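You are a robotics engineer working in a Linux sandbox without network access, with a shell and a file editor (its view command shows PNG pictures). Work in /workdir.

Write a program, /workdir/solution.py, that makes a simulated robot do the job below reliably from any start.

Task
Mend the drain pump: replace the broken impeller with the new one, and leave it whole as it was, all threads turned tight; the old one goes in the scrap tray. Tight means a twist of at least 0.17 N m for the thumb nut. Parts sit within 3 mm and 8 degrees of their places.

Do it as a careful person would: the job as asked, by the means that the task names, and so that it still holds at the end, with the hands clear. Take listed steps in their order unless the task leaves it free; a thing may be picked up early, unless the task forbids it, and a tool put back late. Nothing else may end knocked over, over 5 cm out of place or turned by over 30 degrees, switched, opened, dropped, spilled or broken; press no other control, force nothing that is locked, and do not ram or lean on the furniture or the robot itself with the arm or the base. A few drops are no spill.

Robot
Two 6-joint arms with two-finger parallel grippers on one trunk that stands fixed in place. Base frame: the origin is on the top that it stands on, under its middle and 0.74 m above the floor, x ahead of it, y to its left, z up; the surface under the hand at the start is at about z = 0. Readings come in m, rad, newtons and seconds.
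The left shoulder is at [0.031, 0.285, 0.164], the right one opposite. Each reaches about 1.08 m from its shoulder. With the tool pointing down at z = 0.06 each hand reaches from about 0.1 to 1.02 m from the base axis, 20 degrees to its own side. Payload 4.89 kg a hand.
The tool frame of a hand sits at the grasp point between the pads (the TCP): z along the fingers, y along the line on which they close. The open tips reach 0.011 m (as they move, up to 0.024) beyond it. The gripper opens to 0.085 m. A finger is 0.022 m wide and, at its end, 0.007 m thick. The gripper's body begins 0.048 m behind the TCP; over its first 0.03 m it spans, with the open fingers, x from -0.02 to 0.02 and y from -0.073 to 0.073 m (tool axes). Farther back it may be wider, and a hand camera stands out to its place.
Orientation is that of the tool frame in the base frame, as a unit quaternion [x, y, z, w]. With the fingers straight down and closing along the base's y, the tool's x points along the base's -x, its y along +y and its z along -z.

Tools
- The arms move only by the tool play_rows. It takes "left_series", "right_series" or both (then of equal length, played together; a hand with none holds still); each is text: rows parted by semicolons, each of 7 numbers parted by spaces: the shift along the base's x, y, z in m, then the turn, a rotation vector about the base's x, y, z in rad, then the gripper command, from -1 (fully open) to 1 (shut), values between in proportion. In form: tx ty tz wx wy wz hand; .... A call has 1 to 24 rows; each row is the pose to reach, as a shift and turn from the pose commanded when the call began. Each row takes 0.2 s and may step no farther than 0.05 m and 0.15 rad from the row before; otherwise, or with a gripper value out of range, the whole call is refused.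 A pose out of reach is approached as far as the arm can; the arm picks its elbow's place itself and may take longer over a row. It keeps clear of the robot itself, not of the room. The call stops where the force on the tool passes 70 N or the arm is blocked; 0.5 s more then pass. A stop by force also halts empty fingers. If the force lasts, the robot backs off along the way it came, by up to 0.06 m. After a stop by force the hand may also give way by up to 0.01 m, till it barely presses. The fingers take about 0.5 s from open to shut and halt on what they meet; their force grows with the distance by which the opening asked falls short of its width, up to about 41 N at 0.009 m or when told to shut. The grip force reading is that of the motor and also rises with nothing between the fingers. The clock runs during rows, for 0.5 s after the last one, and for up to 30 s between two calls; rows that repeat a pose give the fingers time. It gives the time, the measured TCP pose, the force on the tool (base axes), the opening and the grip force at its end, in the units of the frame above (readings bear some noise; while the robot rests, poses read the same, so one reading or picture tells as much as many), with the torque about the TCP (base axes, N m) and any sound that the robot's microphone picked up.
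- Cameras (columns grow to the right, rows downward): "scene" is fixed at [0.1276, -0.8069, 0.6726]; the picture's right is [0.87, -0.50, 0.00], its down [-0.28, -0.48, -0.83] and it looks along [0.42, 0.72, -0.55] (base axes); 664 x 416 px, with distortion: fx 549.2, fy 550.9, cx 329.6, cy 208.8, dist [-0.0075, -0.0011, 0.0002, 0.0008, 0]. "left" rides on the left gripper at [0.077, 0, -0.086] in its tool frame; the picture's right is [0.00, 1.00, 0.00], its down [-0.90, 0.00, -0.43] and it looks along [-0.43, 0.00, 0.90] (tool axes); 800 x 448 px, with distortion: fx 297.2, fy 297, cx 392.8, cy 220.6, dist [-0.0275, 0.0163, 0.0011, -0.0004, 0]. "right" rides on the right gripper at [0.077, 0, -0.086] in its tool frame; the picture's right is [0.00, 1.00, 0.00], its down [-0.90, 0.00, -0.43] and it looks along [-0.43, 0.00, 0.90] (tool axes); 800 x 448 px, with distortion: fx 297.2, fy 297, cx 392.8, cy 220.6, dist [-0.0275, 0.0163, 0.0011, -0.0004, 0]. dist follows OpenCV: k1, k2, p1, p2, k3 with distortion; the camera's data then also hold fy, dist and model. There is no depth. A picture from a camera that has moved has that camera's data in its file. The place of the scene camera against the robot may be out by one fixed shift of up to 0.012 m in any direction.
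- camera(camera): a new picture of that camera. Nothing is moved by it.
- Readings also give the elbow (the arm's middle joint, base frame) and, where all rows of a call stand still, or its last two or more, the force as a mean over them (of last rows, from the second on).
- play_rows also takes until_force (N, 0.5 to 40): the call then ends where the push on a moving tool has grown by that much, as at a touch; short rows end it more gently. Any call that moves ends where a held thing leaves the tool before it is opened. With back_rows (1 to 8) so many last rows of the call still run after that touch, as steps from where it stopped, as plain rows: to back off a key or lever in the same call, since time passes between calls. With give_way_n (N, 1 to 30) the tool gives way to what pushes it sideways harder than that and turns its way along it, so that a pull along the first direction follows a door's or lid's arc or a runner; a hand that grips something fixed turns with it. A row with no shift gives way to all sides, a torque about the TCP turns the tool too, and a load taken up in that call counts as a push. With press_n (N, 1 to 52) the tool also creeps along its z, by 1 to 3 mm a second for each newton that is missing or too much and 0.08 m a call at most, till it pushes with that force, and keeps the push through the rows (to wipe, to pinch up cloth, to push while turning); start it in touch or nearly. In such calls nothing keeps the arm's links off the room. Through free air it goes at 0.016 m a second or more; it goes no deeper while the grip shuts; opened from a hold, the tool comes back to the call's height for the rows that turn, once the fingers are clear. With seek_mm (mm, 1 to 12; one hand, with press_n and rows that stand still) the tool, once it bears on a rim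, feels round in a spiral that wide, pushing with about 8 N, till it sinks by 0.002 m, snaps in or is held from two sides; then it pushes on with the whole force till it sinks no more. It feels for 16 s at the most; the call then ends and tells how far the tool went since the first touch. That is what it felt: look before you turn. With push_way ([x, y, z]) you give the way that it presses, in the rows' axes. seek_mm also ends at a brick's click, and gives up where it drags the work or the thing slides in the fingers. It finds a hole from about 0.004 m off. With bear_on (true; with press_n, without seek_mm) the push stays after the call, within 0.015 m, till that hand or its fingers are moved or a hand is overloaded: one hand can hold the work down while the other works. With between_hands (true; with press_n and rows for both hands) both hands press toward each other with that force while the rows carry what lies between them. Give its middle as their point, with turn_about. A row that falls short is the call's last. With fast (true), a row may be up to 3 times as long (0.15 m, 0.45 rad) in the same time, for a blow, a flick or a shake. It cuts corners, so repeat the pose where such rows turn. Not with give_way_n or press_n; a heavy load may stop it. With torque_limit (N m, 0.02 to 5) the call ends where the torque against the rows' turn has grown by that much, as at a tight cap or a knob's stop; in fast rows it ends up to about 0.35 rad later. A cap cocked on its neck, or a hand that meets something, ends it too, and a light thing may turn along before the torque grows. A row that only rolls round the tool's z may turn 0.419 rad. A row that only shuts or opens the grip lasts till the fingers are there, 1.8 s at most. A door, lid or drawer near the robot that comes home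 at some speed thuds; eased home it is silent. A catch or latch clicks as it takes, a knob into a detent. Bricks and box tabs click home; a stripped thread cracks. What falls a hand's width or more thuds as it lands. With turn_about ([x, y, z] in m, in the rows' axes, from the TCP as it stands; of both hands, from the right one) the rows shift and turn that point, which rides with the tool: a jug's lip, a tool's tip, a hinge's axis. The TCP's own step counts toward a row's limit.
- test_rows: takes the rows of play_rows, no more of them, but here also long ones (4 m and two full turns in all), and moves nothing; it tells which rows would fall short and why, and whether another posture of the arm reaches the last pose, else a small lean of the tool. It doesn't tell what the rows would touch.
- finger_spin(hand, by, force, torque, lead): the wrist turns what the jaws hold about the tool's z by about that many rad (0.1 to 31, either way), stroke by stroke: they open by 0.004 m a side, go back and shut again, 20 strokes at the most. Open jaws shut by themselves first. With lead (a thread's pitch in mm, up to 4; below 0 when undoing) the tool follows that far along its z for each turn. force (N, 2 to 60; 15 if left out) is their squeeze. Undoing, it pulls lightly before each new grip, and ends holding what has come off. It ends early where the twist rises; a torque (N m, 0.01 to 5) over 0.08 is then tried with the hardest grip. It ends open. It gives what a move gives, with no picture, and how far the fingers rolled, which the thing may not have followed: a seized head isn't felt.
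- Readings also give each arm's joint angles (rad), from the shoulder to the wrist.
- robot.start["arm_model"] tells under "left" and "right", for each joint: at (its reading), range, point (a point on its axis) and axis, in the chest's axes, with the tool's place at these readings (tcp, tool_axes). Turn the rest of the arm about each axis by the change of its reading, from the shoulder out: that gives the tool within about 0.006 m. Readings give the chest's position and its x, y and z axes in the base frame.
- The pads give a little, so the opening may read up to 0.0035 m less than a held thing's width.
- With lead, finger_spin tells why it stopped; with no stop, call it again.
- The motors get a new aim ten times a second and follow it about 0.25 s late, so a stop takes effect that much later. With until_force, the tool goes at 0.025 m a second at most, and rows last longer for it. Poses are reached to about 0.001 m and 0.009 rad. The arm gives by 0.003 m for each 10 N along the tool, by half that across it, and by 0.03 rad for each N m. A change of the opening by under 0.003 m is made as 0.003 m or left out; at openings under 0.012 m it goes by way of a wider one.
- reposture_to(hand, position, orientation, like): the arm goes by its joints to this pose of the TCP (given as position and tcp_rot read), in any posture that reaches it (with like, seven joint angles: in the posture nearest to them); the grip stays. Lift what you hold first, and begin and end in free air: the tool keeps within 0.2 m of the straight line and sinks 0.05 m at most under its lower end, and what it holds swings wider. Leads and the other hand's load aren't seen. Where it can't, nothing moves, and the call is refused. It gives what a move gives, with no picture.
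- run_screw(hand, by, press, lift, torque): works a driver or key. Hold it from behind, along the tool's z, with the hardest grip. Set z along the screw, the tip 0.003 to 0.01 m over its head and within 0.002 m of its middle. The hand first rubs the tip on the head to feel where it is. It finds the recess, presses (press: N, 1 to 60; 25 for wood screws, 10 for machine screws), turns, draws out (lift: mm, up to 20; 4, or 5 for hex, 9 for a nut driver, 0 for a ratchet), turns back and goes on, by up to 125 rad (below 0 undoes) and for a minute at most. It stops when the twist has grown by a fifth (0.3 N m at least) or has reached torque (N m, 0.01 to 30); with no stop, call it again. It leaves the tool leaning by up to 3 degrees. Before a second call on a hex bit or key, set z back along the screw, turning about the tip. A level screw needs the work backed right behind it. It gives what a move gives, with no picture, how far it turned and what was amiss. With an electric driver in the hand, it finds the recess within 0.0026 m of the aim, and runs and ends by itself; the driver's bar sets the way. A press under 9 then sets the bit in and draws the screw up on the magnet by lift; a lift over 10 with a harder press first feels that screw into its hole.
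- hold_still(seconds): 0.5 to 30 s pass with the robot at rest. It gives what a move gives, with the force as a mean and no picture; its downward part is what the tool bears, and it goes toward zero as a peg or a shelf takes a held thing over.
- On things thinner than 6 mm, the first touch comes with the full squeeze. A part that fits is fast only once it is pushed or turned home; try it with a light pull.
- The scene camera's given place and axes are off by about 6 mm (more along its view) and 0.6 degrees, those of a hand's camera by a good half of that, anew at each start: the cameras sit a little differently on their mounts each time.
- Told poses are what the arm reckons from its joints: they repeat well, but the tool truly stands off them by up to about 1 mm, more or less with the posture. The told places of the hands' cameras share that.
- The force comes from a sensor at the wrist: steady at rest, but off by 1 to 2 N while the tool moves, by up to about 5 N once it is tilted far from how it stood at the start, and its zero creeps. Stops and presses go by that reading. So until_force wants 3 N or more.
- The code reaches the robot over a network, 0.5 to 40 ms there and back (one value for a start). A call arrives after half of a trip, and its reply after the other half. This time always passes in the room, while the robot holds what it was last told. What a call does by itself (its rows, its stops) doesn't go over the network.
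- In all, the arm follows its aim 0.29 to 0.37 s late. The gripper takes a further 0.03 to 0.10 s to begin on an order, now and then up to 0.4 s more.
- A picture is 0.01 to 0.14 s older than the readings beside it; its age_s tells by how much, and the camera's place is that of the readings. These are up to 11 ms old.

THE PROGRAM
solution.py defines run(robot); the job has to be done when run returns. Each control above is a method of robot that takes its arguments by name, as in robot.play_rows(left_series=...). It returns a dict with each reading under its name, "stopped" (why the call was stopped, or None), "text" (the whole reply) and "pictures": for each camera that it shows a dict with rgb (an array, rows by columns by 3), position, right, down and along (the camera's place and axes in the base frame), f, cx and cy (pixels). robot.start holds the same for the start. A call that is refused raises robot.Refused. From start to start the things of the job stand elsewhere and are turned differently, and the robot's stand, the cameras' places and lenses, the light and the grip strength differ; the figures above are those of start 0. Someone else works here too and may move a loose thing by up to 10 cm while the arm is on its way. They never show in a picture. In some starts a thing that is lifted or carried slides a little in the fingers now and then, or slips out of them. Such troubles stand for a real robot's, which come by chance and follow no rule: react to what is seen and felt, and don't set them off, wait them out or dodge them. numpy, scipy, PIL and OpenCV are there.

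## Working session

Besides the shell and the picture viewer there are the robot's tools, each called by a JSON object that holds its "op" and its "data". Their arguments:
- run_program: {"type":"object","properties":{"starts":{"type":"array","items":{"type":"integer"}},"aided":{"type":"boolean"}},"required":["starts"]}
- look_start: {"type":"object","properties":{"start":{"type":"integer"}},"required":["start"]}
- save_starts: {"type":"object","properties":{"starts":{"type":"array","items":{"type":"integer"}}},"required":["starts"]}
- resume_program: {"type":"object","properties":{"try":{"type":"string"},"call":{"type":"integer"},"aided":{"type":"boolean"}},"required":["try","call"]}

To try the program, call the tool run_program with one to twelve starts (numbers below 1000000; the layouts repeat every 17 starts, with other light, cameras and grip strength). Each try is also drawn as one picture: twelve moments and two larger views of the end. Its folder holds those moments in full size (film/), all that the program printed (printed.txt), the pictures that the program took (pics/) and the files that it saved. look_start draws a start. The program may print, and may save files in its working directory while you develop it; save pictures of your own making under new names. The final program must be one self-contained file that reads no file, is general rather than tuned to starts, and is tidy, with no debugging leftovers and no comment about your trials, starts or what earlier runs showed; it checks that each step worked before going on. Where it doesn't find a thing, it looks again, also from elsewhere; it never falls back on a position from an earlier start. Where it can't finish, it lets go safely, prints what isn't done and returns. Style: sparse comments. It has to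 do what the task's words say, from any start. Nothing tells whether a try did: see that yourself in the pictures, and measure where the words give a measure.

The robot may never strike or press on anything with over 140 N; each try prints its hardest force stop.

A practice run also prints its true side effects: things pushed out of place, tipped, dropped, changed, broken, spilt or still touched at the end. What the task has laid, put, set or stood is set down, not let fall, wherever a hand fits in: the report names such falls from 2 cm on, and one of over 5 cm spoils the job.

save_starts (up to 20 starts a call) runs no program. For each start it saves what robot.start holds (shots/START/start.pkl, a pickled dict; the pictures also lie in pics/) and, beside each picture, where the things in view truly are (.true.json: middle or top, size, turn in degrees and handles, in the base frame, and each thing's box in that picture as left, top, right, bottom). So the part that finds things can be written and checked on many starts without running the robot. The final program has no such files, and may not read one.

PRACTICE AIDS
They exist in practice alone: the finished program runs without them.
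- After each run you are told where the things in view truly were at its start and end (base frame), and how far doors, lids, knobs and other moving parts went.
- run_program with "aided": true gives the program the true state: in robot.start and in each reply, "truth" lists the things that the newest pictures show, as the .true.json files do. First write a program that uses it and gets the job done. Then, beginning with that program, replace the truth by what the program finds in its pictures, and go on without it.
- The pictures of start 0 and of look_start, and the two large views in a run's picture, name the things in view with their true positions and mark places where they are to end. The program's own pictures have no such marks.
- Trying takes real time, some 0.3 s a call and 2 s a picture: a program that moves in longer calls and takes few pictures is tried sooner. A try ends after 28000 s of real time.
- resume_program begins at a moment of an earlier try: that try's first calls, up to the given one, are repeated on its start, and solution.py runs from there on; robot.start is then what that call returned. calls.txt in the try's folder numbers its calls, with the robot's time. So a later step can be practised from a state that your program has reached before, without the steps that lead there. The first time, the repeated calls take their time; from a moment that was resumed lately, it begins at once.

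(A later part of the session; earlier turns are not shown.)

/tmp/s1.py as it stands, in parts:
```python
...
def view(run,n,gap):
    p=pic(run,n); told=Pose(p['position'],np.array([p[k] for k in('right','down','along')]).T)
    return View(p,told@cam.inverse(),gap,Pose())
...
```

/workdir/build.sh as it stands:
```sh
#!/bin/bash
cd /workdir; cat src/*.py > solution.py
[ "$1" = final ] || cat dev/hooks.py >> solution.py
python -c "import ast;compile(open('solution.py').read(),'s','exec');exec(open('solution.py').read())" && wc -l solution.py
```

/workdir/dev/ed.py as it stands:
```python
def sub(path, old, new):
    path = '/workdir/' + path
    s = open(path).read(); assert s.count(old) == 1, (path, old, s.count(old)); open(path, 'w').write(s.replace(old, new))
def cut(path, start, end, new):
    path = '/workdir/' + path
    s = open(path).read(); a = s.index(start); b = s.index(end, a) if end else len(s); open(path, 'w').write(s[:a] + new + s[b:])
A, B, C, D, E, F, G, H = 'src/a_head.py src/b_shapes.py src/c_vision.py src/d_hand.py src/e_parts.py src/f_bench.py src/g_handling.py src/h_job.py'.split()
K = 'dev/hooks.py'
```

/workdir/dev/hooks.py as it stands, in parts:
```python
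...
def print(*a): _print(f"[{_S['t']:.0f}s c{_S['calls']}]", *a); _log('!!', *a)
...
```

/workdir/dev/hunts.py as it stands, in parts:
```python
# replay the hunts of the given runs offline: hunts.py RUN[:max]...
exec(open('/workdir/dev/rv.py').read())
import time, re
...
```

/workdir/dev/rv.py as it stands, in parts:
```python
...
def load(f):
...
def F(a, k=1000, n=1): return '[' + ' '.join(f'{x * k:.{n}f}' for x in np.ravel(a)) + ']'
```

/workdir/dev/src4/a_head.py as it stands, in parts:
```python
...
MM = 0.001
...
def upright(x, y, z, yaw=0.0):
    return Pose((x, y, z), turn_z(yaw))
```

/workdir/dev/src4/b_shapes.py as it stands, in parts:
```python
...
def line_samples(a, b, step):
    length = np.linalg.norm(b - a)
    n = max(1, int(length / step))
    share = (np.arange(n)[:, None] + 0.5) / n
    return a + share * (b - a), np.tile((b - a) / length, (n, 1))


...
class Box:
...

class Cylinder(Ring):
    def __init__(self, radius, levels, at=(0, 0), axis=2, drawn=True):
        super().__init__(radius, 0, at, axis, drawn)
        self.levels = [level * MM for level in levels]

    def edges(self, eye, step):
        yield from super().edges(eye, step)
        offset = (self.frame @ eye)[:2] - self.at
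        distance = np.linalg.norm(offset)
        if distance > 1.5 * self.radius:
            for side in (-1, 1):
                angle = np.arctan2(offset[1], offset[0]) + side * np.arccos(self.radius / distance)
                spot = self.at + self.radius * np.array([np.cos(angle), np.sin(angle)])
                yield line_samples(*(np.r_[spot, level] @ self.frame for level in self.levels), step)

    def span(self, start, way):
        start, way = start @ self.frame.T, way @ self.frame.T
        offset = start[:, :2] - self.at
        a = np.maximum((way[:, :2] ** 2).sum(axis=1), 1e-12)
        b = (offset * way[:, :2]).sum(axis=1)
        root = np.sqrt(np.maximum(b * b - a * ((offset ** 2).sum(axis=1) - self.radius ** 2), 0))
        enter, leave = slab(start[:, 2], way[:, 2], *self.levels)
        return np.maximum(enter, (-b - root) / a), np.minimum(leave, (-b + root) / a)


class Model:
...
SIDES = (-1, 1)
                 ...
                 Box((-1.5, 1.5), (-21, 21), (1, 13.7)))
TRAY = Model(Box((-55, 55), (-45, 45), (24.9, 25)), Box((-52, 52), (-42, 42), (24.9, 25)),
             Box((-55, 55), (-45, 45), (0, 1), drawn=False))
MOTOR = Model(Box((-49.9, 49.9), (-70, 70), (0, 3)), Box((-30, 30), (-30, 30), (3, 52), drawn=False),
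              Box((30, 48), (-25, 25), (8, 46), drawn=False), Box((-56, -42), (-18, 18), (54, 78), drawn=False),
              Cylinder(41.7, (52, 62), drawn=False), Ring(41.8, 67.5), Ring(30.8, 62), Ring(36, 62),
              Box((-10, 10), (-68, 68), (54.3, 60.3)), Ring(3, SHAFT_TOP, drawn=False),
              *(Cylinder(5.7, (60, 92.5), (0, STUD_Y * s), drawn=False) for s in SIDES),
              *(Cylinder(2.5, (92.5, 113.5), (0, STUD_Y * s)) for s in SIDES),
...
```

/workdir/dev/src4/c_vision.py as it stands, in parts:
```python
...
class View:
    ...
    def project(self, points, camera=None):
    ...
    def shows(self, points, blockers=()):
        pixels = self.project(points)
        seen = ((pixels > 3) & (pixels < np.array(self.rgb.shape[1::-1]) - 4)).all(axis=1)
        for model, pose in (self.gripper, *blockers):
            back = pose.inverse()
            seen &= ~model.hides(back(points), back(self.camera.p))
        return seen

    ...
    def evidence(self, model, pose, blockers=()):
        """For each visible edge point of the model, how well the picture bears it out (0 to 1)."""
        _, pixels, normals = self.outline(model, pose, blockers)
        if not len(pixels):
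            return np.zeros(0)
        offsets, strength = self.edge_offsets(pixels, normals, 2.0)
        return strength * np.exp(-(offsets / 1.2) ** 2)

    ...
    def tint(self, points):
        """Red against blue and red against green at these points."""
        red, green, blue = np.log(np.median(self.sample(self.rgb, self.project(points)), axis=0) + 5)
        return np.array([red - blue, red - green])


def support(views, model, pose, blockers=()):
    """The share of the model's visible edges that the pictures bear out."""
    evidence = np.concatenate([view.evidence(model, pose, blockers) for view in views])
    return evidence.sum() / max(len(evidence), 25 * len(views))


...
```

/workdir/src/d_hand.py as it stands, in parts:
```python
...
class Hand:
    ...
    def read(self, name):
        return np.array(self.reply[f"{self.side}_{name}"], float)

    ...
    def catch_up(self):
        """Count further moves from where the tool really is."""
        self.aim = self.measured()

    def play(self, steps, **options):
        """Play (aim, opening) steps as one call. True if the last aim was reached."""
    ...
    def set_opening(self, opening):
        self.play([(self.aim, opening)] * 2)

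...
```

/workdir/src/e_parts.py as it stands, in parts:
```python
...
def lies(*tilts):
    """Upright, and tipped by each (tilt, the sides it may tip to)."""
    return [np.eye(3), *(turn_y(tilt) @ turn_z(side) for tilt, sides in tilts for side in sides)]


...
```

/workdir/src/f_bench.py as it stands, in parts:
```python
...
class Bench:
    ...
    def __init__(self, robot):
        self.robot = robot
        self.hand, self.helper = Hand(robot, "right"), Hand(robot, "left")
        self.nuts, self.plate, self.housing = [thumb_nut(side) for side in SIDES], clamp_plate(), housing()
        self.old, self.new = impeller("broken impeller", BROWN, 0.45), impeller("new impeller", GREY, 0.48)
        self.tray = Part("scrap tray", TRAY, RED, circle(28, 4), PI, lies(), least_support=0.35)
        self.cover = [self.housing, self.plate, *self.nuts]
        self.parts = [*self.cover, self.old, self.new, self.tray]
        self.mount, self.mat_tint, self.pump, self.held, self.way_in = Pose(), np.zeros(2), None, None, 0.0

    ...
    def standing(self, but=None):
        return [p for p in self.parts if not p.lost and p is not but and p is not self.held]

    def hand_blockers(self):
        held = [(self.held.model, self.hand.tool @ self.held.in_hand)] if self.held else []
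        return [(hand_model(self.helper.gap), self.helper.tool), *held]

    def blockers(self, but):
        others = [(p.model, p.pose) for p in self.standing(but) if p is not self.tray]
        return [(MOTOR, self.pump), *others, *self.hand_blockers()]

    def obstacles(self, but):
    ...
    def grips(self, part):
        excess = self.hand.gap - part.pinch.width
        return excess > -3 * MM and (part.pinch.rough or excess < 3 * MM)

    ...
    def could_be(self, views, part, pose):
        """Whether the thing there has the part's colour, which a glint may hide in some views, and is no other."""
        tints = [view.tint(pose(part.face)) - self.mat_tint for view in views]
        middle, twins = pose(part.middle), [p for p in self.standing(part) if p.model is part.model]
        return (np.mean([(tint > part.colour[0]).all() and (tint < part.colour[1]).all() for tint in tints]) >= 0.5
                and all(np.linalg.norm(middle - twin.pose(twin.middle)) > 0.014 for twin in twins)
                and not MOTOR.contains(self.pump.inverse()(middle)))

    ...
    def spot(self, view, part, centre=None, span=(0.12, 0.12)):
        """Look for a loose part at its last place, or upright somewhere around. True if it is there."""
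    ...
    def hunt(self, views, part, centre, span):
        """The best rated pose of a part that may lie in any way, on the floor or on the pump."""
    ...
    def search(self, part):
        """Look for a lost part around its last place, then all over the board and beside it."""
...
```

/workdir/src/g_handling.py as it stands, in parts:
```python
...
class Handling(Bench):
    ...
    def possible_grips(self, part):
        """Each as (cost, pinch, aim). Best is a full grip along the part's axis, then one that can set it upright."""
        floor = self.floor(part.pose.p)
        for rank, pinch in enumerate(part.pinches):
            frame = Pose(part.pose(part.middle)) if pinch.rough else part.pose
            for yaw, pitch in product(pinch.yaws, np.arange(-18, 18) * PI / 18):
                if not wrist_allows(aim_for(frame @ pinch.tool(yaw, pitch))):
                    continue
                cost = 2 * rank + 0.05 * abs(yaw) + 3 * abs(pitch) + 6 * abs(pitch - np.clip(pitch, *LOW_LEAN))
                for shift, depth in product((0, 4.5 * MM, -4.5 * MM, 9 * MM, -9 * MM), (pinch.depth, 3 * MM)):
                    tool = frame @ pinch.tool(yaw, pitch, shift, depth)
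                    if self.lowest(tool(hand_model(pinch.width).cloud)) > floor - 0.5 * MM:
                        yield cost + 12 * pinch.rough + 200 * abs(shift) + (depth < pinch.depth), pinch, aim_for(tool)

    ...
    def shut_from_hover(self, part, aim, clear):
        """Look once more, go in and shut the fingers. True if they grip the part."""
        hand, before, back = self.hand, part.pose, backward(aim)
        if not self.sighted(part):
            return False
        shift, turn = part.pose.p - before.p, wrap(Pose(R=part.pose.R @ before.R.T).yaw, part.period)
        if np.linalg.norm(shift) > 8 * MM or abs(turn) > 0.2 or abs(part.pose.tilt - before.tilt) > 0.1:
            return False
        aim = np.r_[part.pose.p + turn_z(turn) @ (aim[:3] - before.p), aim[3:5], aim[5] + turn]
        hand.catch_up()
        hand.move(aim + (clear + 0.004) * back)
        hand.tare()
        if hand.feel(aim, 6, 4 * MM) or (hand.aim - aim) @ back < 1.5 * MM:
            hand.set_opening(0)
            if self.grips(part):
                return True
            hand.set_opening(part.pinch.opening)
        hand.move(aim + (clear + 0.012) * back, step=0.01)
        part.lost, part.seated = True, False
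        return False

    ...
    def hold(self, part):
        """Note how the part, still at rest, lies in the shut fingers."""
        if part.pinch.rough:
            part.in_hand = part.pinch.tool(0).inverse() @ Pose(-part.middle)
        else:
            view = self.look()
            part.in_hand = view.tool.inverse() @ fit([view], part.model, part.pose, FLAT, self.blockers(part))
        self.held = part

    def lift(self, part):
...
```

```bash
cd /workdir && sed -n '/c84\]/,/c95\]/p' runs/050_start4/log.txt | sed 's/| T:.*new impeller[^;]*;/|/; s/; pump motor[^;]*//; s/; pump board[^;]*//; s/; scrap.*//' | cut -c1-220; echo; sed -n '/c276\]/,/c285\]/p' runs/050_start6/log.txt | sed 's/| T:.*new impeller[^;]*;/|/; s/; pump motor[^;]*//; s/; pump board[^;]*//; s/; scrap.*//' | cut -c1-220; grep "LOOK" runs/050_start4/log.txt | sed -n 15,75p | grep -o "thumb nut \[3[5-8][^;]*;" | uniq -c
```

```text
[210s c84]  LOOK v019 | thumb nut [394 -15 117] -90.0/0; thumb nut [362 -24 25] 89.0/90
[210s c84]  = spot right thumb nut -> True sup [0.55] [376.5 -23.2 23.6] yaw 0.9 tilt 90.0
[210s c84]  = plan_grip right thumb nut ->  sup [] [363.0 -12.5 38.5] [-0.0 -40.0 -60.0] in part [10.3 15.4 13.4] w 0.016
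[214s c85]  ~r n=7  to [346.8 15.4 208.2] [-0.0 -40.0 -60.0] err [-0.0 0.5 0.3] [0.4 -0.5 -0.1] F[0.0 0.5 0.7] Mz -0.05 gap 34.0  
[221s c86]  ~r n=18 {'until_force': 10} to [353.3 4.3 61.6] [-0.0 -40.0 -60.0] err [-0.3 -0.6 0.3] [0.4 -0.5 -0.1] F[-0.3 1.3 0.4] Mz -0.07 gap 37.2  
[221s c87]  LOOK v020 | thumb nut [394 -15 117] -90.0/0; thumb nut [362 -24 25] 89.0/90
[221s c87]  = spot right thumb nut -> True sup [0.49] [378.1 -25.9 23.6] yaw 0.8 tilt 90.0
[222s c88]  ~r n=2  to [357.4 -2.9 55.5] [-0.0 -40.0 -60.1] err [0.1 -0.4 -0.5] [-0.0 0.3 0.2] F[-0.2 1.3 0.3] Mz -0.07 gap 37.2  
[224s c89]  ~r n=7 {'until_force': 6} to [364.5 -15.2 38.5] [-0.0 -40.0 -60.1] err [0.1 0.5 -0.5] [-0.0 0.3 0.2] F[-0.3 1.1 0.1] Mz -0.05 gap 37.2  
[226s c90]  ~r n=2  to [364.5 -15.2 38.5] [-0.0 -40.0 -60.1] err [-4.5 -0.3 0.5] [-0.8 0.2 -0.3] F[-16.9 -3.3 4.9] Mz -0.42 gap 16.0  
[226s c90] = hold right thumb nut ->  sup [] in hand [0.0 -0.0 26.8] [0.0 0.0 0.0]
[226s c90] > lift right thumb nut
[227s c91]  ~r n=3 {'until_force': 6.5} to [364.5 -15.2 42.5] [-0.0 -40.0 -60.1] err [-4.6 -0.3 -3.1] [-0.8 0.5 -0.4] F[-1.4 1.1 0.1] Mz -0.12 gap 16.0 NOT stopped in row 3 (right hand): the force on the tool changed by 
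[228s c92] ~r n=2  to [359.9 -15.5 39.4] [-0.8 -39.5 -60.5] err [0.0 0.0 0.1] [0.0 -0.1 0.1] F[0.1 0.7 0.9] Mz -0.06 gap 36.4  
[230s c93] ~r n=3  to [350.8 1.3 62.5] [-0.8 -39.5 -60.5] err [-0.1 -0.0 -0.3] [0.0 -0.1 0.1] F[-0.1 1.3 0.2] Mz -0.09 gap 36.4  
[233s c94] ~r n=12 {'until_force': 10} to [335.6 29.4 101.2] [-0.8 -39.5 -60.5] err [-0.1 0.6 -0.2] [0.0 -0.1 0.1] F[-0.4 1.1 0.2] Mz -0.04 gap 36.4  
[233s c94] !! Trying again: the right thumb nut would not lift.
[233s c94] > grasp right thumb nut
[233s c94]  = plan_grip right thumb nut ->  sup [] [358.3 -12.5 43.5] [0.8 39.5 119.5] in part [0.0 -0.0 32.1] w 0.024800000000000003
[235s c95]  ~r n=4  to [335.6 29.4 208.2] [-0.8 -39.5 -60.5] err [-0.4 0.0 -0.4] [-0.0 -0.0 0.0] F[0.0 1.2 0.2] Mz -0.09 gap 36.4  

[681s c276]  LOOK v066 | thumb nut [394 -14 117] -90.0/0; thumb nut [436 -31 26] 2.0/90; broken impeller [394 -70 86] -90.0/0
[681s c276]  = spot right thumb nut -> True sup [0.66] [434.8 -23.0 24.4] yaw 97.5 tilt 90.0
[681s c276]  = plan_grip right thumb nut ->  sup [] [440.0 -14.4 38.1] [-0.0 50.0 75.0] in part [8.6 12.5 -7.9] w 0.016
[685s c277]  ~r n=8  to [452.6 32.8 209.0] [-0.0 50.0 75.0] err [-0.4 -0.5 -0.4] [0.0 0.0 -0.1] F[2.0 0.3 -0.3] Mz -0.3 gap 34.0  
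[693s c278]  ~r n=18 {'until_force': 10} to [444.7 3.2 53.4] [-0.0 50.0 75.0] err [-0.2 -0.5 0.1] [0.0 -0.1 -0.1] F[1.9 0.5 -0.2] Mz -0.29 gap 37.3  
[693s c279]  LOOK v067 | thumb nut [394 -14 117] -90.0/0; thumb nut [436 -31 26] 2.0/90
[693s c279]  = spot right thumb nut -> True sup [0.69] [435.5 -22.5 24.4] yaw 93.6 tilt 90.0
[694s c280]  ~r n=2  to [444.4 -2.6 48.3] [-0.0 50.0 71.1] err [-0.2 0.5 0.0] [-0.0 -0.1 0.2] F[2.0 0.9 0.0] Mz -0.28 gap 37.3  
[696s c281]  ~r n=5 {'until_force': 6} to [441.3 -14.3 38.1] [-0.0 50.0 71.1] err [-0.3 0.3 -0.4] [-0.0 -0.1 0.2] F[1.4 0.9 0.6] Mz -0.21 gap 37.3  
[697s c282]  ~r n=2  to [441.3 -14.3 38.1] [-0.0 50.0 71.1] err [0.6 6.0 6.4] [-0.0 -0.1 0.0] F[2.4 14.3 17.1] Mz -0.35 gap 0.0  
[699s c283]  ~r n=2  to [441.3 -14.3 38.1] [-0.0 50.0 71.1] err [0.7 6.5 6.6] [-0.0 -0.1 0.2] F[1.1 0.4 -0.5] Mz -0.2 gap 35.9 NOT None 
[701s c284]  ~r n=3  to [446.0 3.3 53.4] [-0.0 50.0 71.1] err [-0.2 -6.1 -6.7] [0.1 0.0 -0.4] F[1.7 0.5 -0.2] Mz -0.26 gap 35.9 NOT None 
[703s c285]  ~r n=9 {'until_force': 10} to [456.0 26.1 72.4] [0.1 50.0 70.7] err [-0.4 -0.2 0.3] [-0.0 -0.1 0.1] F[1.2 0.9 0.4] Mz -0.19 gap 35.9  
      6 thumb nut [362 -24 25] 89.0/90;
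     46 thumb nut [362 -21 26] 120.0/90;
```

```bash
cd /workdir && cat > /tmp/t5.py <<'E'
exec(open('/workdir/dev/rv.py').read())
import os, sys
class Frame(Ring):
    def __init__(self, x, y, level):
        self.half, self.level, self.drawn = np.array([x, y]) * MM, level * MM, True
    def edges(self, eye, step):
        for s, straight in product(SIDES, np.eye(2)):
            middle, half = s * self.half * (1 - straight), (self.half - 8 * MM) * straight
            yield line_samples(np.r_[middle - half, self.level], np.r_[middle + half, self.level], step)
data=[]
for d in sorted(glob.glob('/workdir/runs/0*_start*')):
    if not os.path.exists(d+'/v008.pkl') or not os.path.exists(d+'/v001.png'): continue
    dd=pickle.load(open(d+'/v001.pkl','rb'))
    if not dd.get('truth') or 'helper' not in dd or dd['pump'] is not None: continue
    t=[t for t in dd['truth'] if t['name']=='scrap tray' and 'centre' in t]
    if not t: continue
    try: job,_=load(d+'/v008.pkl')
    except Exception as e: continue
    if job.pump is None: continue
    for k in (1,2,5,6,7):
        _,v=load(d+f'/v{k:03d}.pkl'); v.camera=v.told@job.mount
        data.append((d,k,job,v,upright(*t[0]['centre'][:2],job.level,np.radians(t[0]['yaw']))))
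print(len(data))
pickle.dump([(d,k) for d,k,*_ in data],open('/tmp/traydata.pkl','wb'))
walls=[Box((-55,55),(42*s,45*s),(0,25),drawn=False) for s in SIDES]+[Box((52*s,55*s),(-45,45),(0,25),drawn=False) for s in SIDES]
for z,name in ((25,'top'),(0,'bottom'),(2,'floor2'),(4,'floor4')):
    out=[]
    for inset in np.arange(-1,7,1.0):
        m=Model(Frame(55-inset,45-inset,z), *([] if z==25 else [Box((-55+i,55-i),((45-j)*s,(45-i)*s),(0,25),drawn=False) for s in SIDES for i,j in [(inset,inset+3) if z==0 else (inset-3,inset)]]+[Box(((55-j)*s,(55-i)*s),(-45+i,45-i),(0,25),drawn=False) for s in SIDES for i,j in [(inset,inset+3) if z==0 else (inset-3,inset)]]))
        ev=np.concatenate([v.evidence(m,p,job.blockers(job.tray)) for d,k,job,v,p in data[::2]])
        out.append(f'{inset:.0f}:{ev.mean():.2f}')
    print(name,out)
E
python /tmp/t5.py
```

```text
225
top ['-1:0.38', '0:0.56', '1:0.57', '2:0.53', '3:0.44', '4:0.27', '5:0.16', '6:0.15']
bottom ['-1:0.28', '0:0.33', '1:0.40', '2:0.49', '3:0.58', '4:0.52', '5:0.45', '6:0.38']
floor2 ['-1:0.31', '0:0.33', '1:0.34', '2:0.35', '3:0.37', '4:0.38', '5:0.38', '6:0.34']
floor4 ['-1:0.31', '0:0.31', '1:0.32', '2:0.31', '3:0.34', '4:0.39', '5:0.42', '6:0.42']
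```

```bash
cd /workdir && cat > /tmp/ed3.py <<'E'
exec(open('/workdir/dev/ed.py').read())
sub(B, '''class Cylinder(Ring):''', '''class Rim(Ring):
    """The straight sides of a level rectangle with round corners."""

    def __init__(self, x, y, level):
        super().__init__(8, level)
        self.half = np.array([x, y]) * MM

    def edges(self, eye, step):
        for side, along in product(SIDES, np.eye(2)):
            middle, half = side * self.half * (1 - along), (self.half - self.radius) * along
            yield line_samples(np.r_[middle - half, self.levels], np.r_[middle + half, self.levels], step)


class Cylinder(Ring):''')
cut(B, '''TRAY = Model(''', '''MOTOR = Model(''', '''TRAY = Model(Rim(54.7, 44.7, 25), Rim(52.5, 42.5, 25), Rim(52, 42, 0), Rim(49.5, 39.5, 3.5),
             *(Box((49.7 * s, 52 * s), (-42, 42), (0, 25), drawn=False) for s in SIDES),
             *(Box((-52, 52), (39.7 * s, 42 * s), (0, 25), drawn=False) for s in SIDES))
''')
E
cat > /tmp/t6.py <<'E'
exec(open('/workdir/dev/rv.py').read())
import os, sys, re
from multiprocessing import Pool
def one(d):
    out=[]
    dd=pickle.load(open(d+'/v001.pkl','rb')); t=[t for t in dd['truth'] if t['name']=='scrap tray' and 'centre' in t][0]
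    job,_=load(d+'/v008.pkl'); _,v=load(d+'/v001.pkl'); v.camera=v.told@job.mount
    job.tray.lost=True; job.tray.pose=None; job.new.lost=True
    ok=job.spot(v,job.tray,job.pump((-0.03,0,0)),(0.17,0.42))
    out.append(('survey',ok,support([v],TRAY,job.tray.pose,job.blockers(job.tray)) if ok else 0,np.linalg.norm(job.tray.pose.p[:2]-t['centre'][:2]) if ok else 0,d))
    on=False
    for l in open(d+'/log.txt'):
        if '> scrap' in l: on=True
        if on and '> grasp' in l: break
        m=re.search(r'LOOK v(\d+)',l)
        if on and m:
            job,v=load(f'{d}/v{m[1]}.pkl'); t=[t for t in v.d['truth'] if t['name']=='scrap tray' and 'centre' in t]
            if not t: continue
            ok=job.spot(v,job.tray)
            out.append(('held' if job.held else 'after',ok,support([v],TRAY,job.tray.pose,job.blockers(job.tray)),np.linalg.norm(job.tray.pose.p[:2]-t[0]['centre'][:2]),d+m[1]))
    return out
ds=sorted({d for d,k in pickle.load(open('/tmp/traydata.pkl','rb'))})
with Pool(4) as p: res=sum(p.map(one,ds),[])
for kind in ('survey','held','after'):
    r=[x for x in res if x[0]==kind]
    print(kind,len(r),'found',sum(x[1] for x in r),'sup',np.round(np.percentile([x[2] for x in r if x[1]],[0,10,50,100]),2),'err',np.round(np.percentile([x[3]*1000 for x in r if x[1]],[50,90,100]),1),[x[4][14:] for x in r if not x[1] or x[3]>0.008])
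E
nproc; python /tmp/t6.py; python /tmp/ed3.py; python /tmp/t6.py
```

```text
2multiprocessing.pool.RemoteTraceback: 
"""
Traceback (most recent call last):
  File "/tmp/t6.py", line 12, in one
    for l in open(d+'/log.txt'):
             ~~~~^^^^^^^^^^^^^^
FileNotFoundError: [Errno 2] No such file or directory: '/workdir/runs/016_start0/log.txt'
"""

The above exception was the direct cause of the following exception:

Traceback (most recent call last):
  File "/tmp/t6.py", line 23, in <module>
    with Pool(4) as p: res=sum(p.map(one,ds),[])
                               ~~~~~^^^^^^^^
FileNotFoundError: [Errno 2] No such file or directory: '/workdir/runs/016_start0/log.txt'
multiprocessing.pool.RemoteTraceback: 
"""
Traceback (most recent call last):
  File "/tmp/t6.py", line 12, in one
    for l in open(d+'/log.txt'):
             ~~~~^^^^^^^^^^^^^^
FileNotFoundError: [Errno 2] No such file or directory: '/workdir/runs/016_start0/log.txt'
"""

The above exception was the direct cause of the following exception:

Traceback (most recent call last):
  File "/tmp/t6.py", line 23, in <module>
    with Pool(4) as p: res=sum(p.map(one,ds),[])
                               ~~~~~^^^^^^^^
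FileNotFoundError: [Errno 2] No such file or directory: '/workdir/runs/016_start0/log.txt'
```

```bash
cd /workdir && sed -i "s#for l in open(d+'/log.txt'):#for l in open(d+'/log.txt') if os.path.exists(d+'/log.txt') else []:#; s/Pool(4)/Pool(2)/" /tmp/t6.py && sed -i "1a if os.environ.get('OLD'): TRAY = Model(Box((-55, 55), (-45, 45), (24.9, 25)), Box((-52, 52), (-42, 42), (24.9, 25)), Box((-55, 55), (-45, 45), (0, 1), drawn=False))" /tmp/t6.py && sed -i '1i import os' /tmp/t6.py && OLD=1 python /tmp/t6.py; python /tmp/t6.py
```

```text
survey 45 found 45 sup [0.45 0.46 0.51 0.66] err [ 3.   3.9 20. ] ['050_start7']
held 30 found 30 sup [0.45 0.51 0.57 0.75] err [2.4 3.3 4.6] []
after 25 found 25 sup [0.54 0.59 0.66 0.76] err [1.6 3.2 4.7] []
survey 45 found 45 sup [0.48 0.51 0.63 0.73] err [1.2 2.5 3.4] []
held 30 found 30 sup [0.57 0.59 0.65 0.85] err [1.7 2.6 4.8] []
after 25 found 25 sup [0.58 0.6  0.69 0.85] err [2.1 3.  4.7] []
```

```bash
cd /workdir && cat > /tmp/ed4.py <<'E'
exec(open('/workdir/dev/ed.py').read())
sub(F, '''        others = [(p.model, p.pose) for p in self.standing(but) if p is not self.tray]
        return [(MOTOR, self.pump), *others, *self.hand_blockers()]
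''', '''        return [(MOTOR, self.pump), *((p.model, p.pose) for p in self.standing(but)), *self.hand_blockers()]
''')
sub(F, 'lies(), least_support=0.35)', 'lies(), least_support=0.4)')
cut(F, '''        tints = [view.tint(pose(part.face))''', '''                and all(np.linalg.norm(middle - twin''', '''        face, blockers = pose(part.face), self.blockers(part)
        shown = [(view, face[view.shows(face, blockers)]) for view in views]
        tints = [view.tint(points) - self.mat_tint for view, points in shown if len(points) > 2]
        alike = sum((tint > part.colour[0]).all() and (tint < part.colour[1]).all() for tint in tints)
        middle, twins = pose(part.middle), [p for p in self.standing(part) if p.model is part.model]
        return (2 * alike >= max(len(tints), 1)
''')
sub(G, 'cost + 12 * pinch.rough +', 'cost + 22 * pinch.rough +')
sub(G, '''            hand.set_opening(0)
            if self.grips(part):
                return True
''', '''            if part.pinch.rough:
                hand.play([(hand.aim, 0.0)] * 8, give_way_n=4)
                hand.catch_up()
            hand.set_opening(0)
            if self.grips(part):
                return True
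''')
E
python /tmp/ed4.py && ./build.sh && python /tmp/t6.py && python - <<'E'
exec(open('/workdir/dev/rv.py').read())
import re
R='/workdir/runs/050_start6/'
L=open(R+'log.txt').read()
ks=[int(k) for k in re.findall(r'LOOK v(\d+)',L[L.index('c296]'):])[:5]]
print(ks)
ks=ks[1:5]
job,_=load(R+f'v{ks[-1]:03d}.pkl'); views=[load(R+f'v{k:03d}.pkl')[1] for k in ks]
part=job.nuts[0]; part.lost=True
m,p=job.hunt(views,part,np.array([0.4334,-0.0344,0.0147]),0.15); print(m,F(p(part.middle)),p.yaw,p.tilt)
im=np.concatenate([cv2.resize(v.raw[max(int(c[1])-50,0):int(c[1])+50,int(c[0])-60:int(c[0])+60,::-1],(360,300)) for v in views for c in [v.project(np.array([[0.43,-0.035,0.025]]))[0]]],1)
cv2.imwrite('/tmp/m.png',im)
E
```

```text
1679 solution.py
survey 45 found 45 sup [0.48 0.51 0.63 0.73] err [1.2 2.5 3.4] []
held 30 found 30 sup [0.57 0.59 0.65 0.85] err [1.7 2.6 4.8] []
after 25 found 25 sup [0.58 0.6  0.69 0.85] err [2.1 3.  4.7] []
[72, 73, 74, 75, 76]
0.7353918259717683 [430.1 -33.4 24.4] -1.551540458011876 1.5707963267948963
```

View /tmp/m.png

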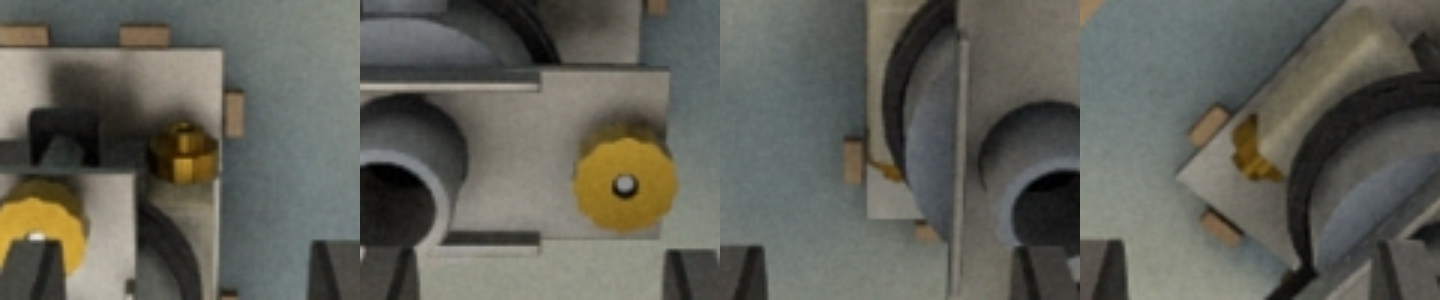

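```bash
cd /workdir && ./build.sh && echo "SEED, ROUNDS = 1, 5" >> solution.py && cat dev/foot.py >> solution.py && python -c "exec(open('solution.py').read())"
```

```text
1679 solution.py
```

{"op": "run_program", "data": {"starts": [0,1,3,4,5,6,7,8], "aided": true}}

```text
start 0: the program ran to its end; ended at 653 s after 206 calls; force stops 0; side effects: none; picture: runs/051_start0/film.png
truly, at the start (base frame, m): pump housing middle [0.376, -0.07, 0.104], turned -90.0 degrees; clamp plate middle [0.394, -0.07, 0.111], turned -90.0 degrees; new impeller middle [0.389, 0.116, 0.022], turned -21.0 degrees; thumb nut middle [0.394, -0.014, 0.117], turned -90.0 degrees; thumb nut middle [0.394, -0.126, 0.117], turned -90.0 degrees; scrap tray top [0.434, -0.29, 0.013], turned -90.0 degrees; pump leaflet middle [0.631, -0.095, 0.133], turned -89.0 degrees; pump motor middle [0.391, -0.07, 0.066], turned -90.0 degrees; pump board middle [0.364, -0.07, 0.009], turned -90.0 degrees; scrap tray middle [0.434, -0.29, 0.022], turned -90.0 degrees
truly, at the end (base frame, m): pump housing middle [0.376, -0.07, 0.104], turned -90.0 degrees; clamp plate middle [0.394, -0.07, 0.112], turned -90.0 degrees; new impeller middle [0.389, 0.116, 0.022], turned -21.0 degrees; thumb nut middle [0.394, -0.014, 0.117], turned -90.0 degrees; broken impeller middle [0.394, -0.07, 0.086], turned -90.0 degrees; scrap tray top [0.434, -0.29, 0.013], turned -90.0 degrees; pump motor middle [0.391, -0.07, 0.066], turned -90.0 degrees; pump board middle [0.364, -0.07, 0.009], turned -90.0 degrees; pump leaflet middle [0.631, -0.095, 0.133], turned -89.0 degrees; scrap tray middle [0.434, -0.29, 0.022], turned -90.0 degrees
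[652s c205] FAIL the right thumb nut could not be gripped

start 1: the program ran to its end; ended at 1052 s after 418 calls; force stops 0; side effects: none; picture: runs/051_start1/film.png
truly, at the start (base frame, m): pump housing middle [0.376, -0.07, 0.104], turned -90.0 degrees; clamp plate middle [0.394, -0.07, 0.111], turned -90.0 degrees; new impeller middle [0.329, 0.071, 0.022], turned 134.0 degrees; thumb nut middle [0.394, -0.014, 0.117], turned -90.0 degrees; thumb nut middle [0.394, -0.126, 0.117], turned -90.0 degrees; scrap tray top [0.434, -0.29, 0.013], turned -90.0 degrees; scrap tray middle [0.434, -0.29, 0.022], turned -90.0 degrees; pump leaflet middle [0.633, -0.083, 0.133], turned -91.0 degrees; pump motor middle [0.391, -0.07, 0.066], turned -90.0 degrees
truly, at the end (base frame, m): pump housing middle [0.376, -0.07, 0.104], turned -90.0 degrees; clamp plate middle [0.394, -0.07, 0.112], turned -90.0 degrees; thumb nut middle [0.394, -0.014, 0.117], turned -90.0 degrees; thumb nut middle [0.263, -0.224, 0.017], turned 68.0 degrees; scrap tray top [0.434, -0.29, 0.013], turned -90.0 degrees; pump motor middle [0.391, -0.07, 0.066], turned -90.0 degrees; pump board middle [0.364, -0.07, 0.009], turned -90.0 degrees; scrap tray middle [0.434, -0.29, 0.022], turned -90.0 degrees; pump leaflet middle [0.633, -0.083, 0.133], turned -91.0 degrees
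[240s c101] Trying again: the right thumb nut does not stand upright yet.
[312s c126] Trying again: the right thumb nut slipped from the fingers.
[387s c155] OK right thumb nut 230
[493s c200] OK right thumb nut 79
[608s c246] OK new impeller 77
[746s c299] OK right thumb nut 110
[909s c359] Trying again: the right thumb nut does not stand upright yet.
[980s c388] Trying again: the right thumb nut does not stand upright yet.
[1050s c417] OK right thumb nut 276

start 3: the program ran to its end; ended at 640 s after 197 calls; force stops 0; side effects: none; picture: runs/051_start3/film.png
truly, at the start (base frame, m): pump housing middle [0.376, -0.07, 0.104], turned -90.0 degrees; clamp plate middle [0.394, -0.07, 0.111], turned -90.0 degrees; new impeller middle [0.429, 0.169, 0.022], turned -90.0 degrees; thumb nut middle [0.394, -0.014, 0.117], turned -90.0 degrees; thumb nut middle [0.394, -0.126, 0.117], turned -90.0 degrees; scrap tray top [0.434, -0.29, 0.013], turned -90.0 degrees; pump leaflet middle [0.632, -0.07, 0.133], turned -90.0 degrees; pump motor middle [0.391, -0.07, 0.066], turned -90.0 degrees; scrap tray middle [0.434, -0.29, 0.022], turned -90.0 degrees; pump board middle [0.364, -0.07, 0.009], turned -90.0 degrees
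truly, at the end (base frame, m): pump housing middle [0.376, -0.071, 0.104], turned -90.0 degrees; clamp plate middle [0.394, -0.071, 0.112], turned -90.0 degrees; new impeller middle [0.429, 0.169, 0.022], turned -90.0 degrees; thumb nut middle [0.411, -0.02, 0.026], turned -24.0 degrees; thumb nut middle [0.394, -0.127, 0.117], turned -90.0 degrees; scrap tray top [0.434, -0.29, 0.013], turned -90.0 degrees; pump motor middle [0.391, -0.071, 0.066], turned -90.0 degrees; pump board middle [0.364, -0.07, 0.009], turned -90.0 degrees; pump leaflet middle [0.632, -0.07, 0.133], turned -90.0 degrees; scrap tray middle [0.434, -0.29, 0.022], turned -90.0 degrees
[639s c196] FAIL the left thumb nut could not be gripped

start 4: the program ran to its end; ended at 677 s after 212 calls; force stops 0; side effects: none; picture: runs/051_start4/film.png
truly, at the start (base frame, m): pump housing middle [0.376, -0.07, 0.104], turned -90.0 degrees; clamp plate middle [0.394, -0.07, 0.111], turned -90.0 degrees; new impeller middle [0.409, 0.082, 0.022], turned 43.0 degrees; thumb nut middle [0.394, -0.014, 0.117], turned -90.0 degrees; thumb nut middle [0.394, -0.126, 0.117], turned -90.0 degrees; scrap tray top [0.402, -0.206, 0.013], turned -173.0 degrees; pump leaflet middle [0.636, -0.033, 0.133], turned -90.0 degrees; scrap tray middle [0.402, -0.206, 0.022], turned -173.0 degrees; pump motor middle [0.391, -0.07, 0.066], turned -90.0 degrees; pump board middle [0.364, -0.07, 0.009], turned -90.0 degrees
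truly, at the end (base frame, m): pump housing middle [0.376, -0.071, 0.104], turned -90.0 degrees; clamp plate middle [0.394, -0.071, 0.112], turned -90.0 degrees; new impeller middle [0.409, 0.082, 0.022], turned 43.0 degrees; thumb nut middle [0.394, -0.015, 0.117], turned -90.0 degrees; broken impeller middle [0.394, -0.071, 0.086], turned -90.0 degrees; scrap tray top [0.402, -0.206, 0.013], turned -173.0 degrees; pump motor middle [0.391, -0.071, 0.066], turned -90.0 degrees; pump board middle [0.364, -0.07, 0.009], turned -90.0 degrees; pump leaflet middle [0.636, -0.033, 0.133], turned -90.0 degrees; scrap tray middle [0.402, -0.206, 0.022], turned -173.0 degrees
[676s c211] FAIL the right thumb nut could not be gripped

start 5: the program ran to its end; ended at 1607 s after 580 calls; force stops 0; side effects: none; picture: runs/051_start5/film.png
truly, at the start (base frame, m): pump housing middle [0.376, -0.07, 0.104], turned -90.0 degrees; clamp plate middle [0.394, -0.07, 0.111], turned -90.0 degrees; new impeller middle [0.346, 0.043, 0.022], turned -144.0 degrees; thumb nut middle [0.394, -0.014, 0.117], turned -90.0 degrees; thumb nut middle [0.394, -0.126, 0.117], turned -90.0 degrees; scrap tray top [0.434, -0.29, 0.013], turned -90.0 degrees; pump leaflet middle [0.634, -0.084, 0.133], turned -90.0 degrees; pump motor middle [0.391, -0.07, 0.066], turned -90.0 degrees; scrap tray middle [0.434, -0.29, 0.022], turned -90.0 degrees; pump board middle [0.364, -0.07, 0.009], turned -90.0 degrees
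truly, at the end (base frame, m): pump housing middle [0.377, -0.071, 0.104], turned -90.0 degrees; clamp plate middle [0.395, -0.071, 0.112], turned -90.0 degrees; new impeller middle [0.283, 0.164, 0.022], turned -89.0 degrees; thumb nut middle [0.394, -0.014, 0.117], turned -90.0 degrees; thumb nut middle [0.267, -0.196, 0.017], turned 148.0 degrees; scrap tray top [0.434, -0.29, 0.013], turned -90.0 degrees; pump motor middle [0.392, -0.071, 0.066], turned -90.0 degrees; pump board middle [0.364, -0.07, 0.009], turned -90.0 degrees; scrap tray middle [0.434, -0.29, 0.022], turned -90.0 degrees; pump leaflet middle [0.634, -0.084, 0.133], turned -90.0 degrees
[248s c102] Trying again: the right thumb nut does not stand upright yet.
[330s c132] OK right thumb nut 169
[522s c204] OK right thumb nut 77
[630s c249] OK new impeller 77
[987s c359] Trying again: the right thumb nut does not stand upright yet.
[1063s c389] Trying again: the right thumb nut does not stand upright yet.
[1138s c419] OK right thumb nut 476
[1454s c520] Trying again: the right thumb nut does not stand upright yet.
[1527s c549] Trying again: the right thumb nut does not stand upright yet.
[1604s c579] OK right thumb nut 438

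start 6: the program ran to its end; ended at 1097 s after 438 calls; force stops 0; side effects: none; picture: runs/051_start6/film.png
truly, at the start (base frame, m): pump housing middle [0.376, -0.07, 0.104], turned -90.0 degrees; clamp plate middle [0.394, -0.07, 0.111], turned -90.0 degrees; new impeller middle [0.399, 0.085, 0.022], turned 137.0 degrees; thumb nut middle [0.394, -0.014, 0.117], turned -90.0 degrees; thumb nut middle [0.394, -0.126, 0.117], turned -90.0 degrees; scrap tray top [0.434, -0.29, 0.013], turned -90.0 degrees; pump leaflet middle [0.627, -0.053, 0.133], turned -90.0 degrees; scrap tray middle [0.434, -0.29, 0.022], turned -90.0 degrees; pump motor middle [0.391, -0.07, 0.066], turned -90.0 degrees; pump board middle [0.364, -0.07, 0.009], turned -90.0 degrees
truly, at the end (base frame, m): pump housing middle [0.376, -0.07, 0.104], turned -90.0 degrees; clamp plate middle [0.394, -0.07, 0.112], turned -90.0 degrees; new impeller middle [0.284, 0.165, 0.022], turned 1.0 degrees; thumb nut middle [0.264, -0.226, 0.017], turned -167.0 degrees; thumb nut middle [0.394, -0.126, 0.117], turned -90.0 degrees; scrap tray top [0.434, -0.29, 0.013], turned -90.0 degrees; pump motor middle [0.391, -0.07, 0.066], turned -90.0 degrees; pump board middle [0.364, -0.07, 0.009], turned -90.0 degrees; scrap tray middle [0.434, -0.29, 0.022], turned -90.0 degrees; pump leaflet middle [0.627, -0.053, 0.133], turned -90.0 degrees
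[235s c100] Trying again: the left thumb nut does not stand upright yet.
[303s c128] Trying again: the left thumb nut does not stand upright yet.
[378s c157] OK left thumb nut 222
[480s c201] OK left thumb nut 75
[589s c246] OK new impeller 77
[695s c292] OK left thumb nut 77
[953s c379] Trying again: the left thumb nut does not stand upright yet.
[1025s c408] Trying again: the left thumb nut does not stand upright yet.
[1094s c437] OK left thumb nut 371

start 7: the program ran to its end; ended at 1127 s after 445 calls; force stops 0; side effects: none; picture: runs/051_start7/film.png
truly, at the start (base frame, m): pump housing middle [0.376, -0.07, 0.104], turned -90.0 degrees; clamp plate middle [0.394, -0.07, 0.111], turned -90.0 degrees; new impeller middle [0.375, 0.071, 0.022], turned -106.0 degrees; thumb nut middle [0.394, -0.014, 0.117], turned -90.0 degrees; thumb nut middle [0.394, -0.126, 0.117], turned -90.0 degrees; scrap tray top [0.434, -0.29, 0.013], turned -90.0 degrees; scrap tray middle [0.434, -0.29, 0.022], turned -90.0 degrees; pump leaflet middle [0.634, -0.068, 0.133], turned -90.0 degrees; pump motor middle [0.391, -0.07, 0.066], turned -90.0 degrees; pump board middle [0.364, -0.07, 0.009], turned -90.0 degrees
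truly, at the end (base frame, m): pump housing middle [0.378, -0.069, 0.104], turned -90.0 degrees; clamp plate middle [0.395, -0.069, 0.112], turned -90.0 degrees; new impeller middle [0.283, 0.181, 0.022], turned -90.0 degrees; thumb nut middle [0.265, -0.254, 0.017], turned -108.0 degrees; thumb nut middle [0.394, -0.126, 0.117], turned -90.0 degrees; scrap tray top [0.434, -0.29, 0.013], turned -90.0 degrees; pump motor middle [0.391, -0.07, 0.066], turned -90.0 degrees; scrap tray middle [0.434, -0.29, 0.022], turned -90.0 degrees; pump board middle [0.364, -0.07, 0.009], turned -90.0 degrees
[244s c103] OK left thumb nut 81
[374s c157] Trying again: the left thumb nut does not stand upright yet.
[468s c194] OK left thumb nut 186
[591s c243] OK new impeller 77
[710s c290] Trying again: the left thumb nut does not stand upright yet.
[794s c321] OK left thumb nut 172
[971s c385] Trying again: the left thumb nut does not stand upright yet.
[1043s c413] Trying again: the left thumb nut does not stand upright yet.
[1125s c444] OK left thumb nut 296

start 8: the program ran to its end; ended at 696 s after 287 calls; force stops 0; side effects: none; picture: runs/051_start8/film.png
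truly, at the start (base frame, m): pump housing middle [0.376, -0.07, 0.104], turned -90.0 degrees; clamp plate middle [0.394, -0.07, 0.111], turned -90.0 degrees; new impeller middle [0.414, 0.165, 0.022], turned 165.0 degrees; thumb nut middle [0.394, -0.014, 0.117], turned -90.0 degrees; thumb nut middle [0.394, -0.126, 0.117], turned -90.0 degrees; scrap tray top [0.434, -0.29, 0.013], turned -90.0 degrees; scrap tray middle [0.434, -0.29, 0.022], turned -90.0 degrees; pump leaflet middle [0.632, -0.07, 0.133], turned -90.0 degrees; pump motor middle [0.391, -0.07, 0.066], turned -90.0 degrees; pump board middle [0.364, -0.07, 0.009], turned -90.0 degrees
truly, at the end (base frame, m): pump housing middle [0.376, -0.07, 0.104], turned -90.0 degrees; clamp plate middle [0.395, -0.07, 0.112], turned -91.0 degrees; new impeller middle [0.285, 0.176, 0.022], turned 137.0 degrees; thumb nut middle [0.266, 0.045, 0.017], turned -167.0 degrees; thumb nut middle [0.394, -0.126, 0.117], turned -90.0 degrees; scrap tray top [0.434, -0.29, 0.013], turned -90.0 degrees; pump motor middle [0.391, -0.07, 0.066], turned -90.0 degrees; pump board middle [0.364, -0.07, 0.009], turned -90.0 degrees; pump leaflet middle [0.632, -0.07, 0.133], turned -90.0 degrees
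[239s c100] OK left thumb nut 80
[351s c147] OK left thumb nut 83
[473s c195] OK new impeller 82
[584s c240] OK left thumb nut 80
[694s c286] OK left thumb nut 80
```

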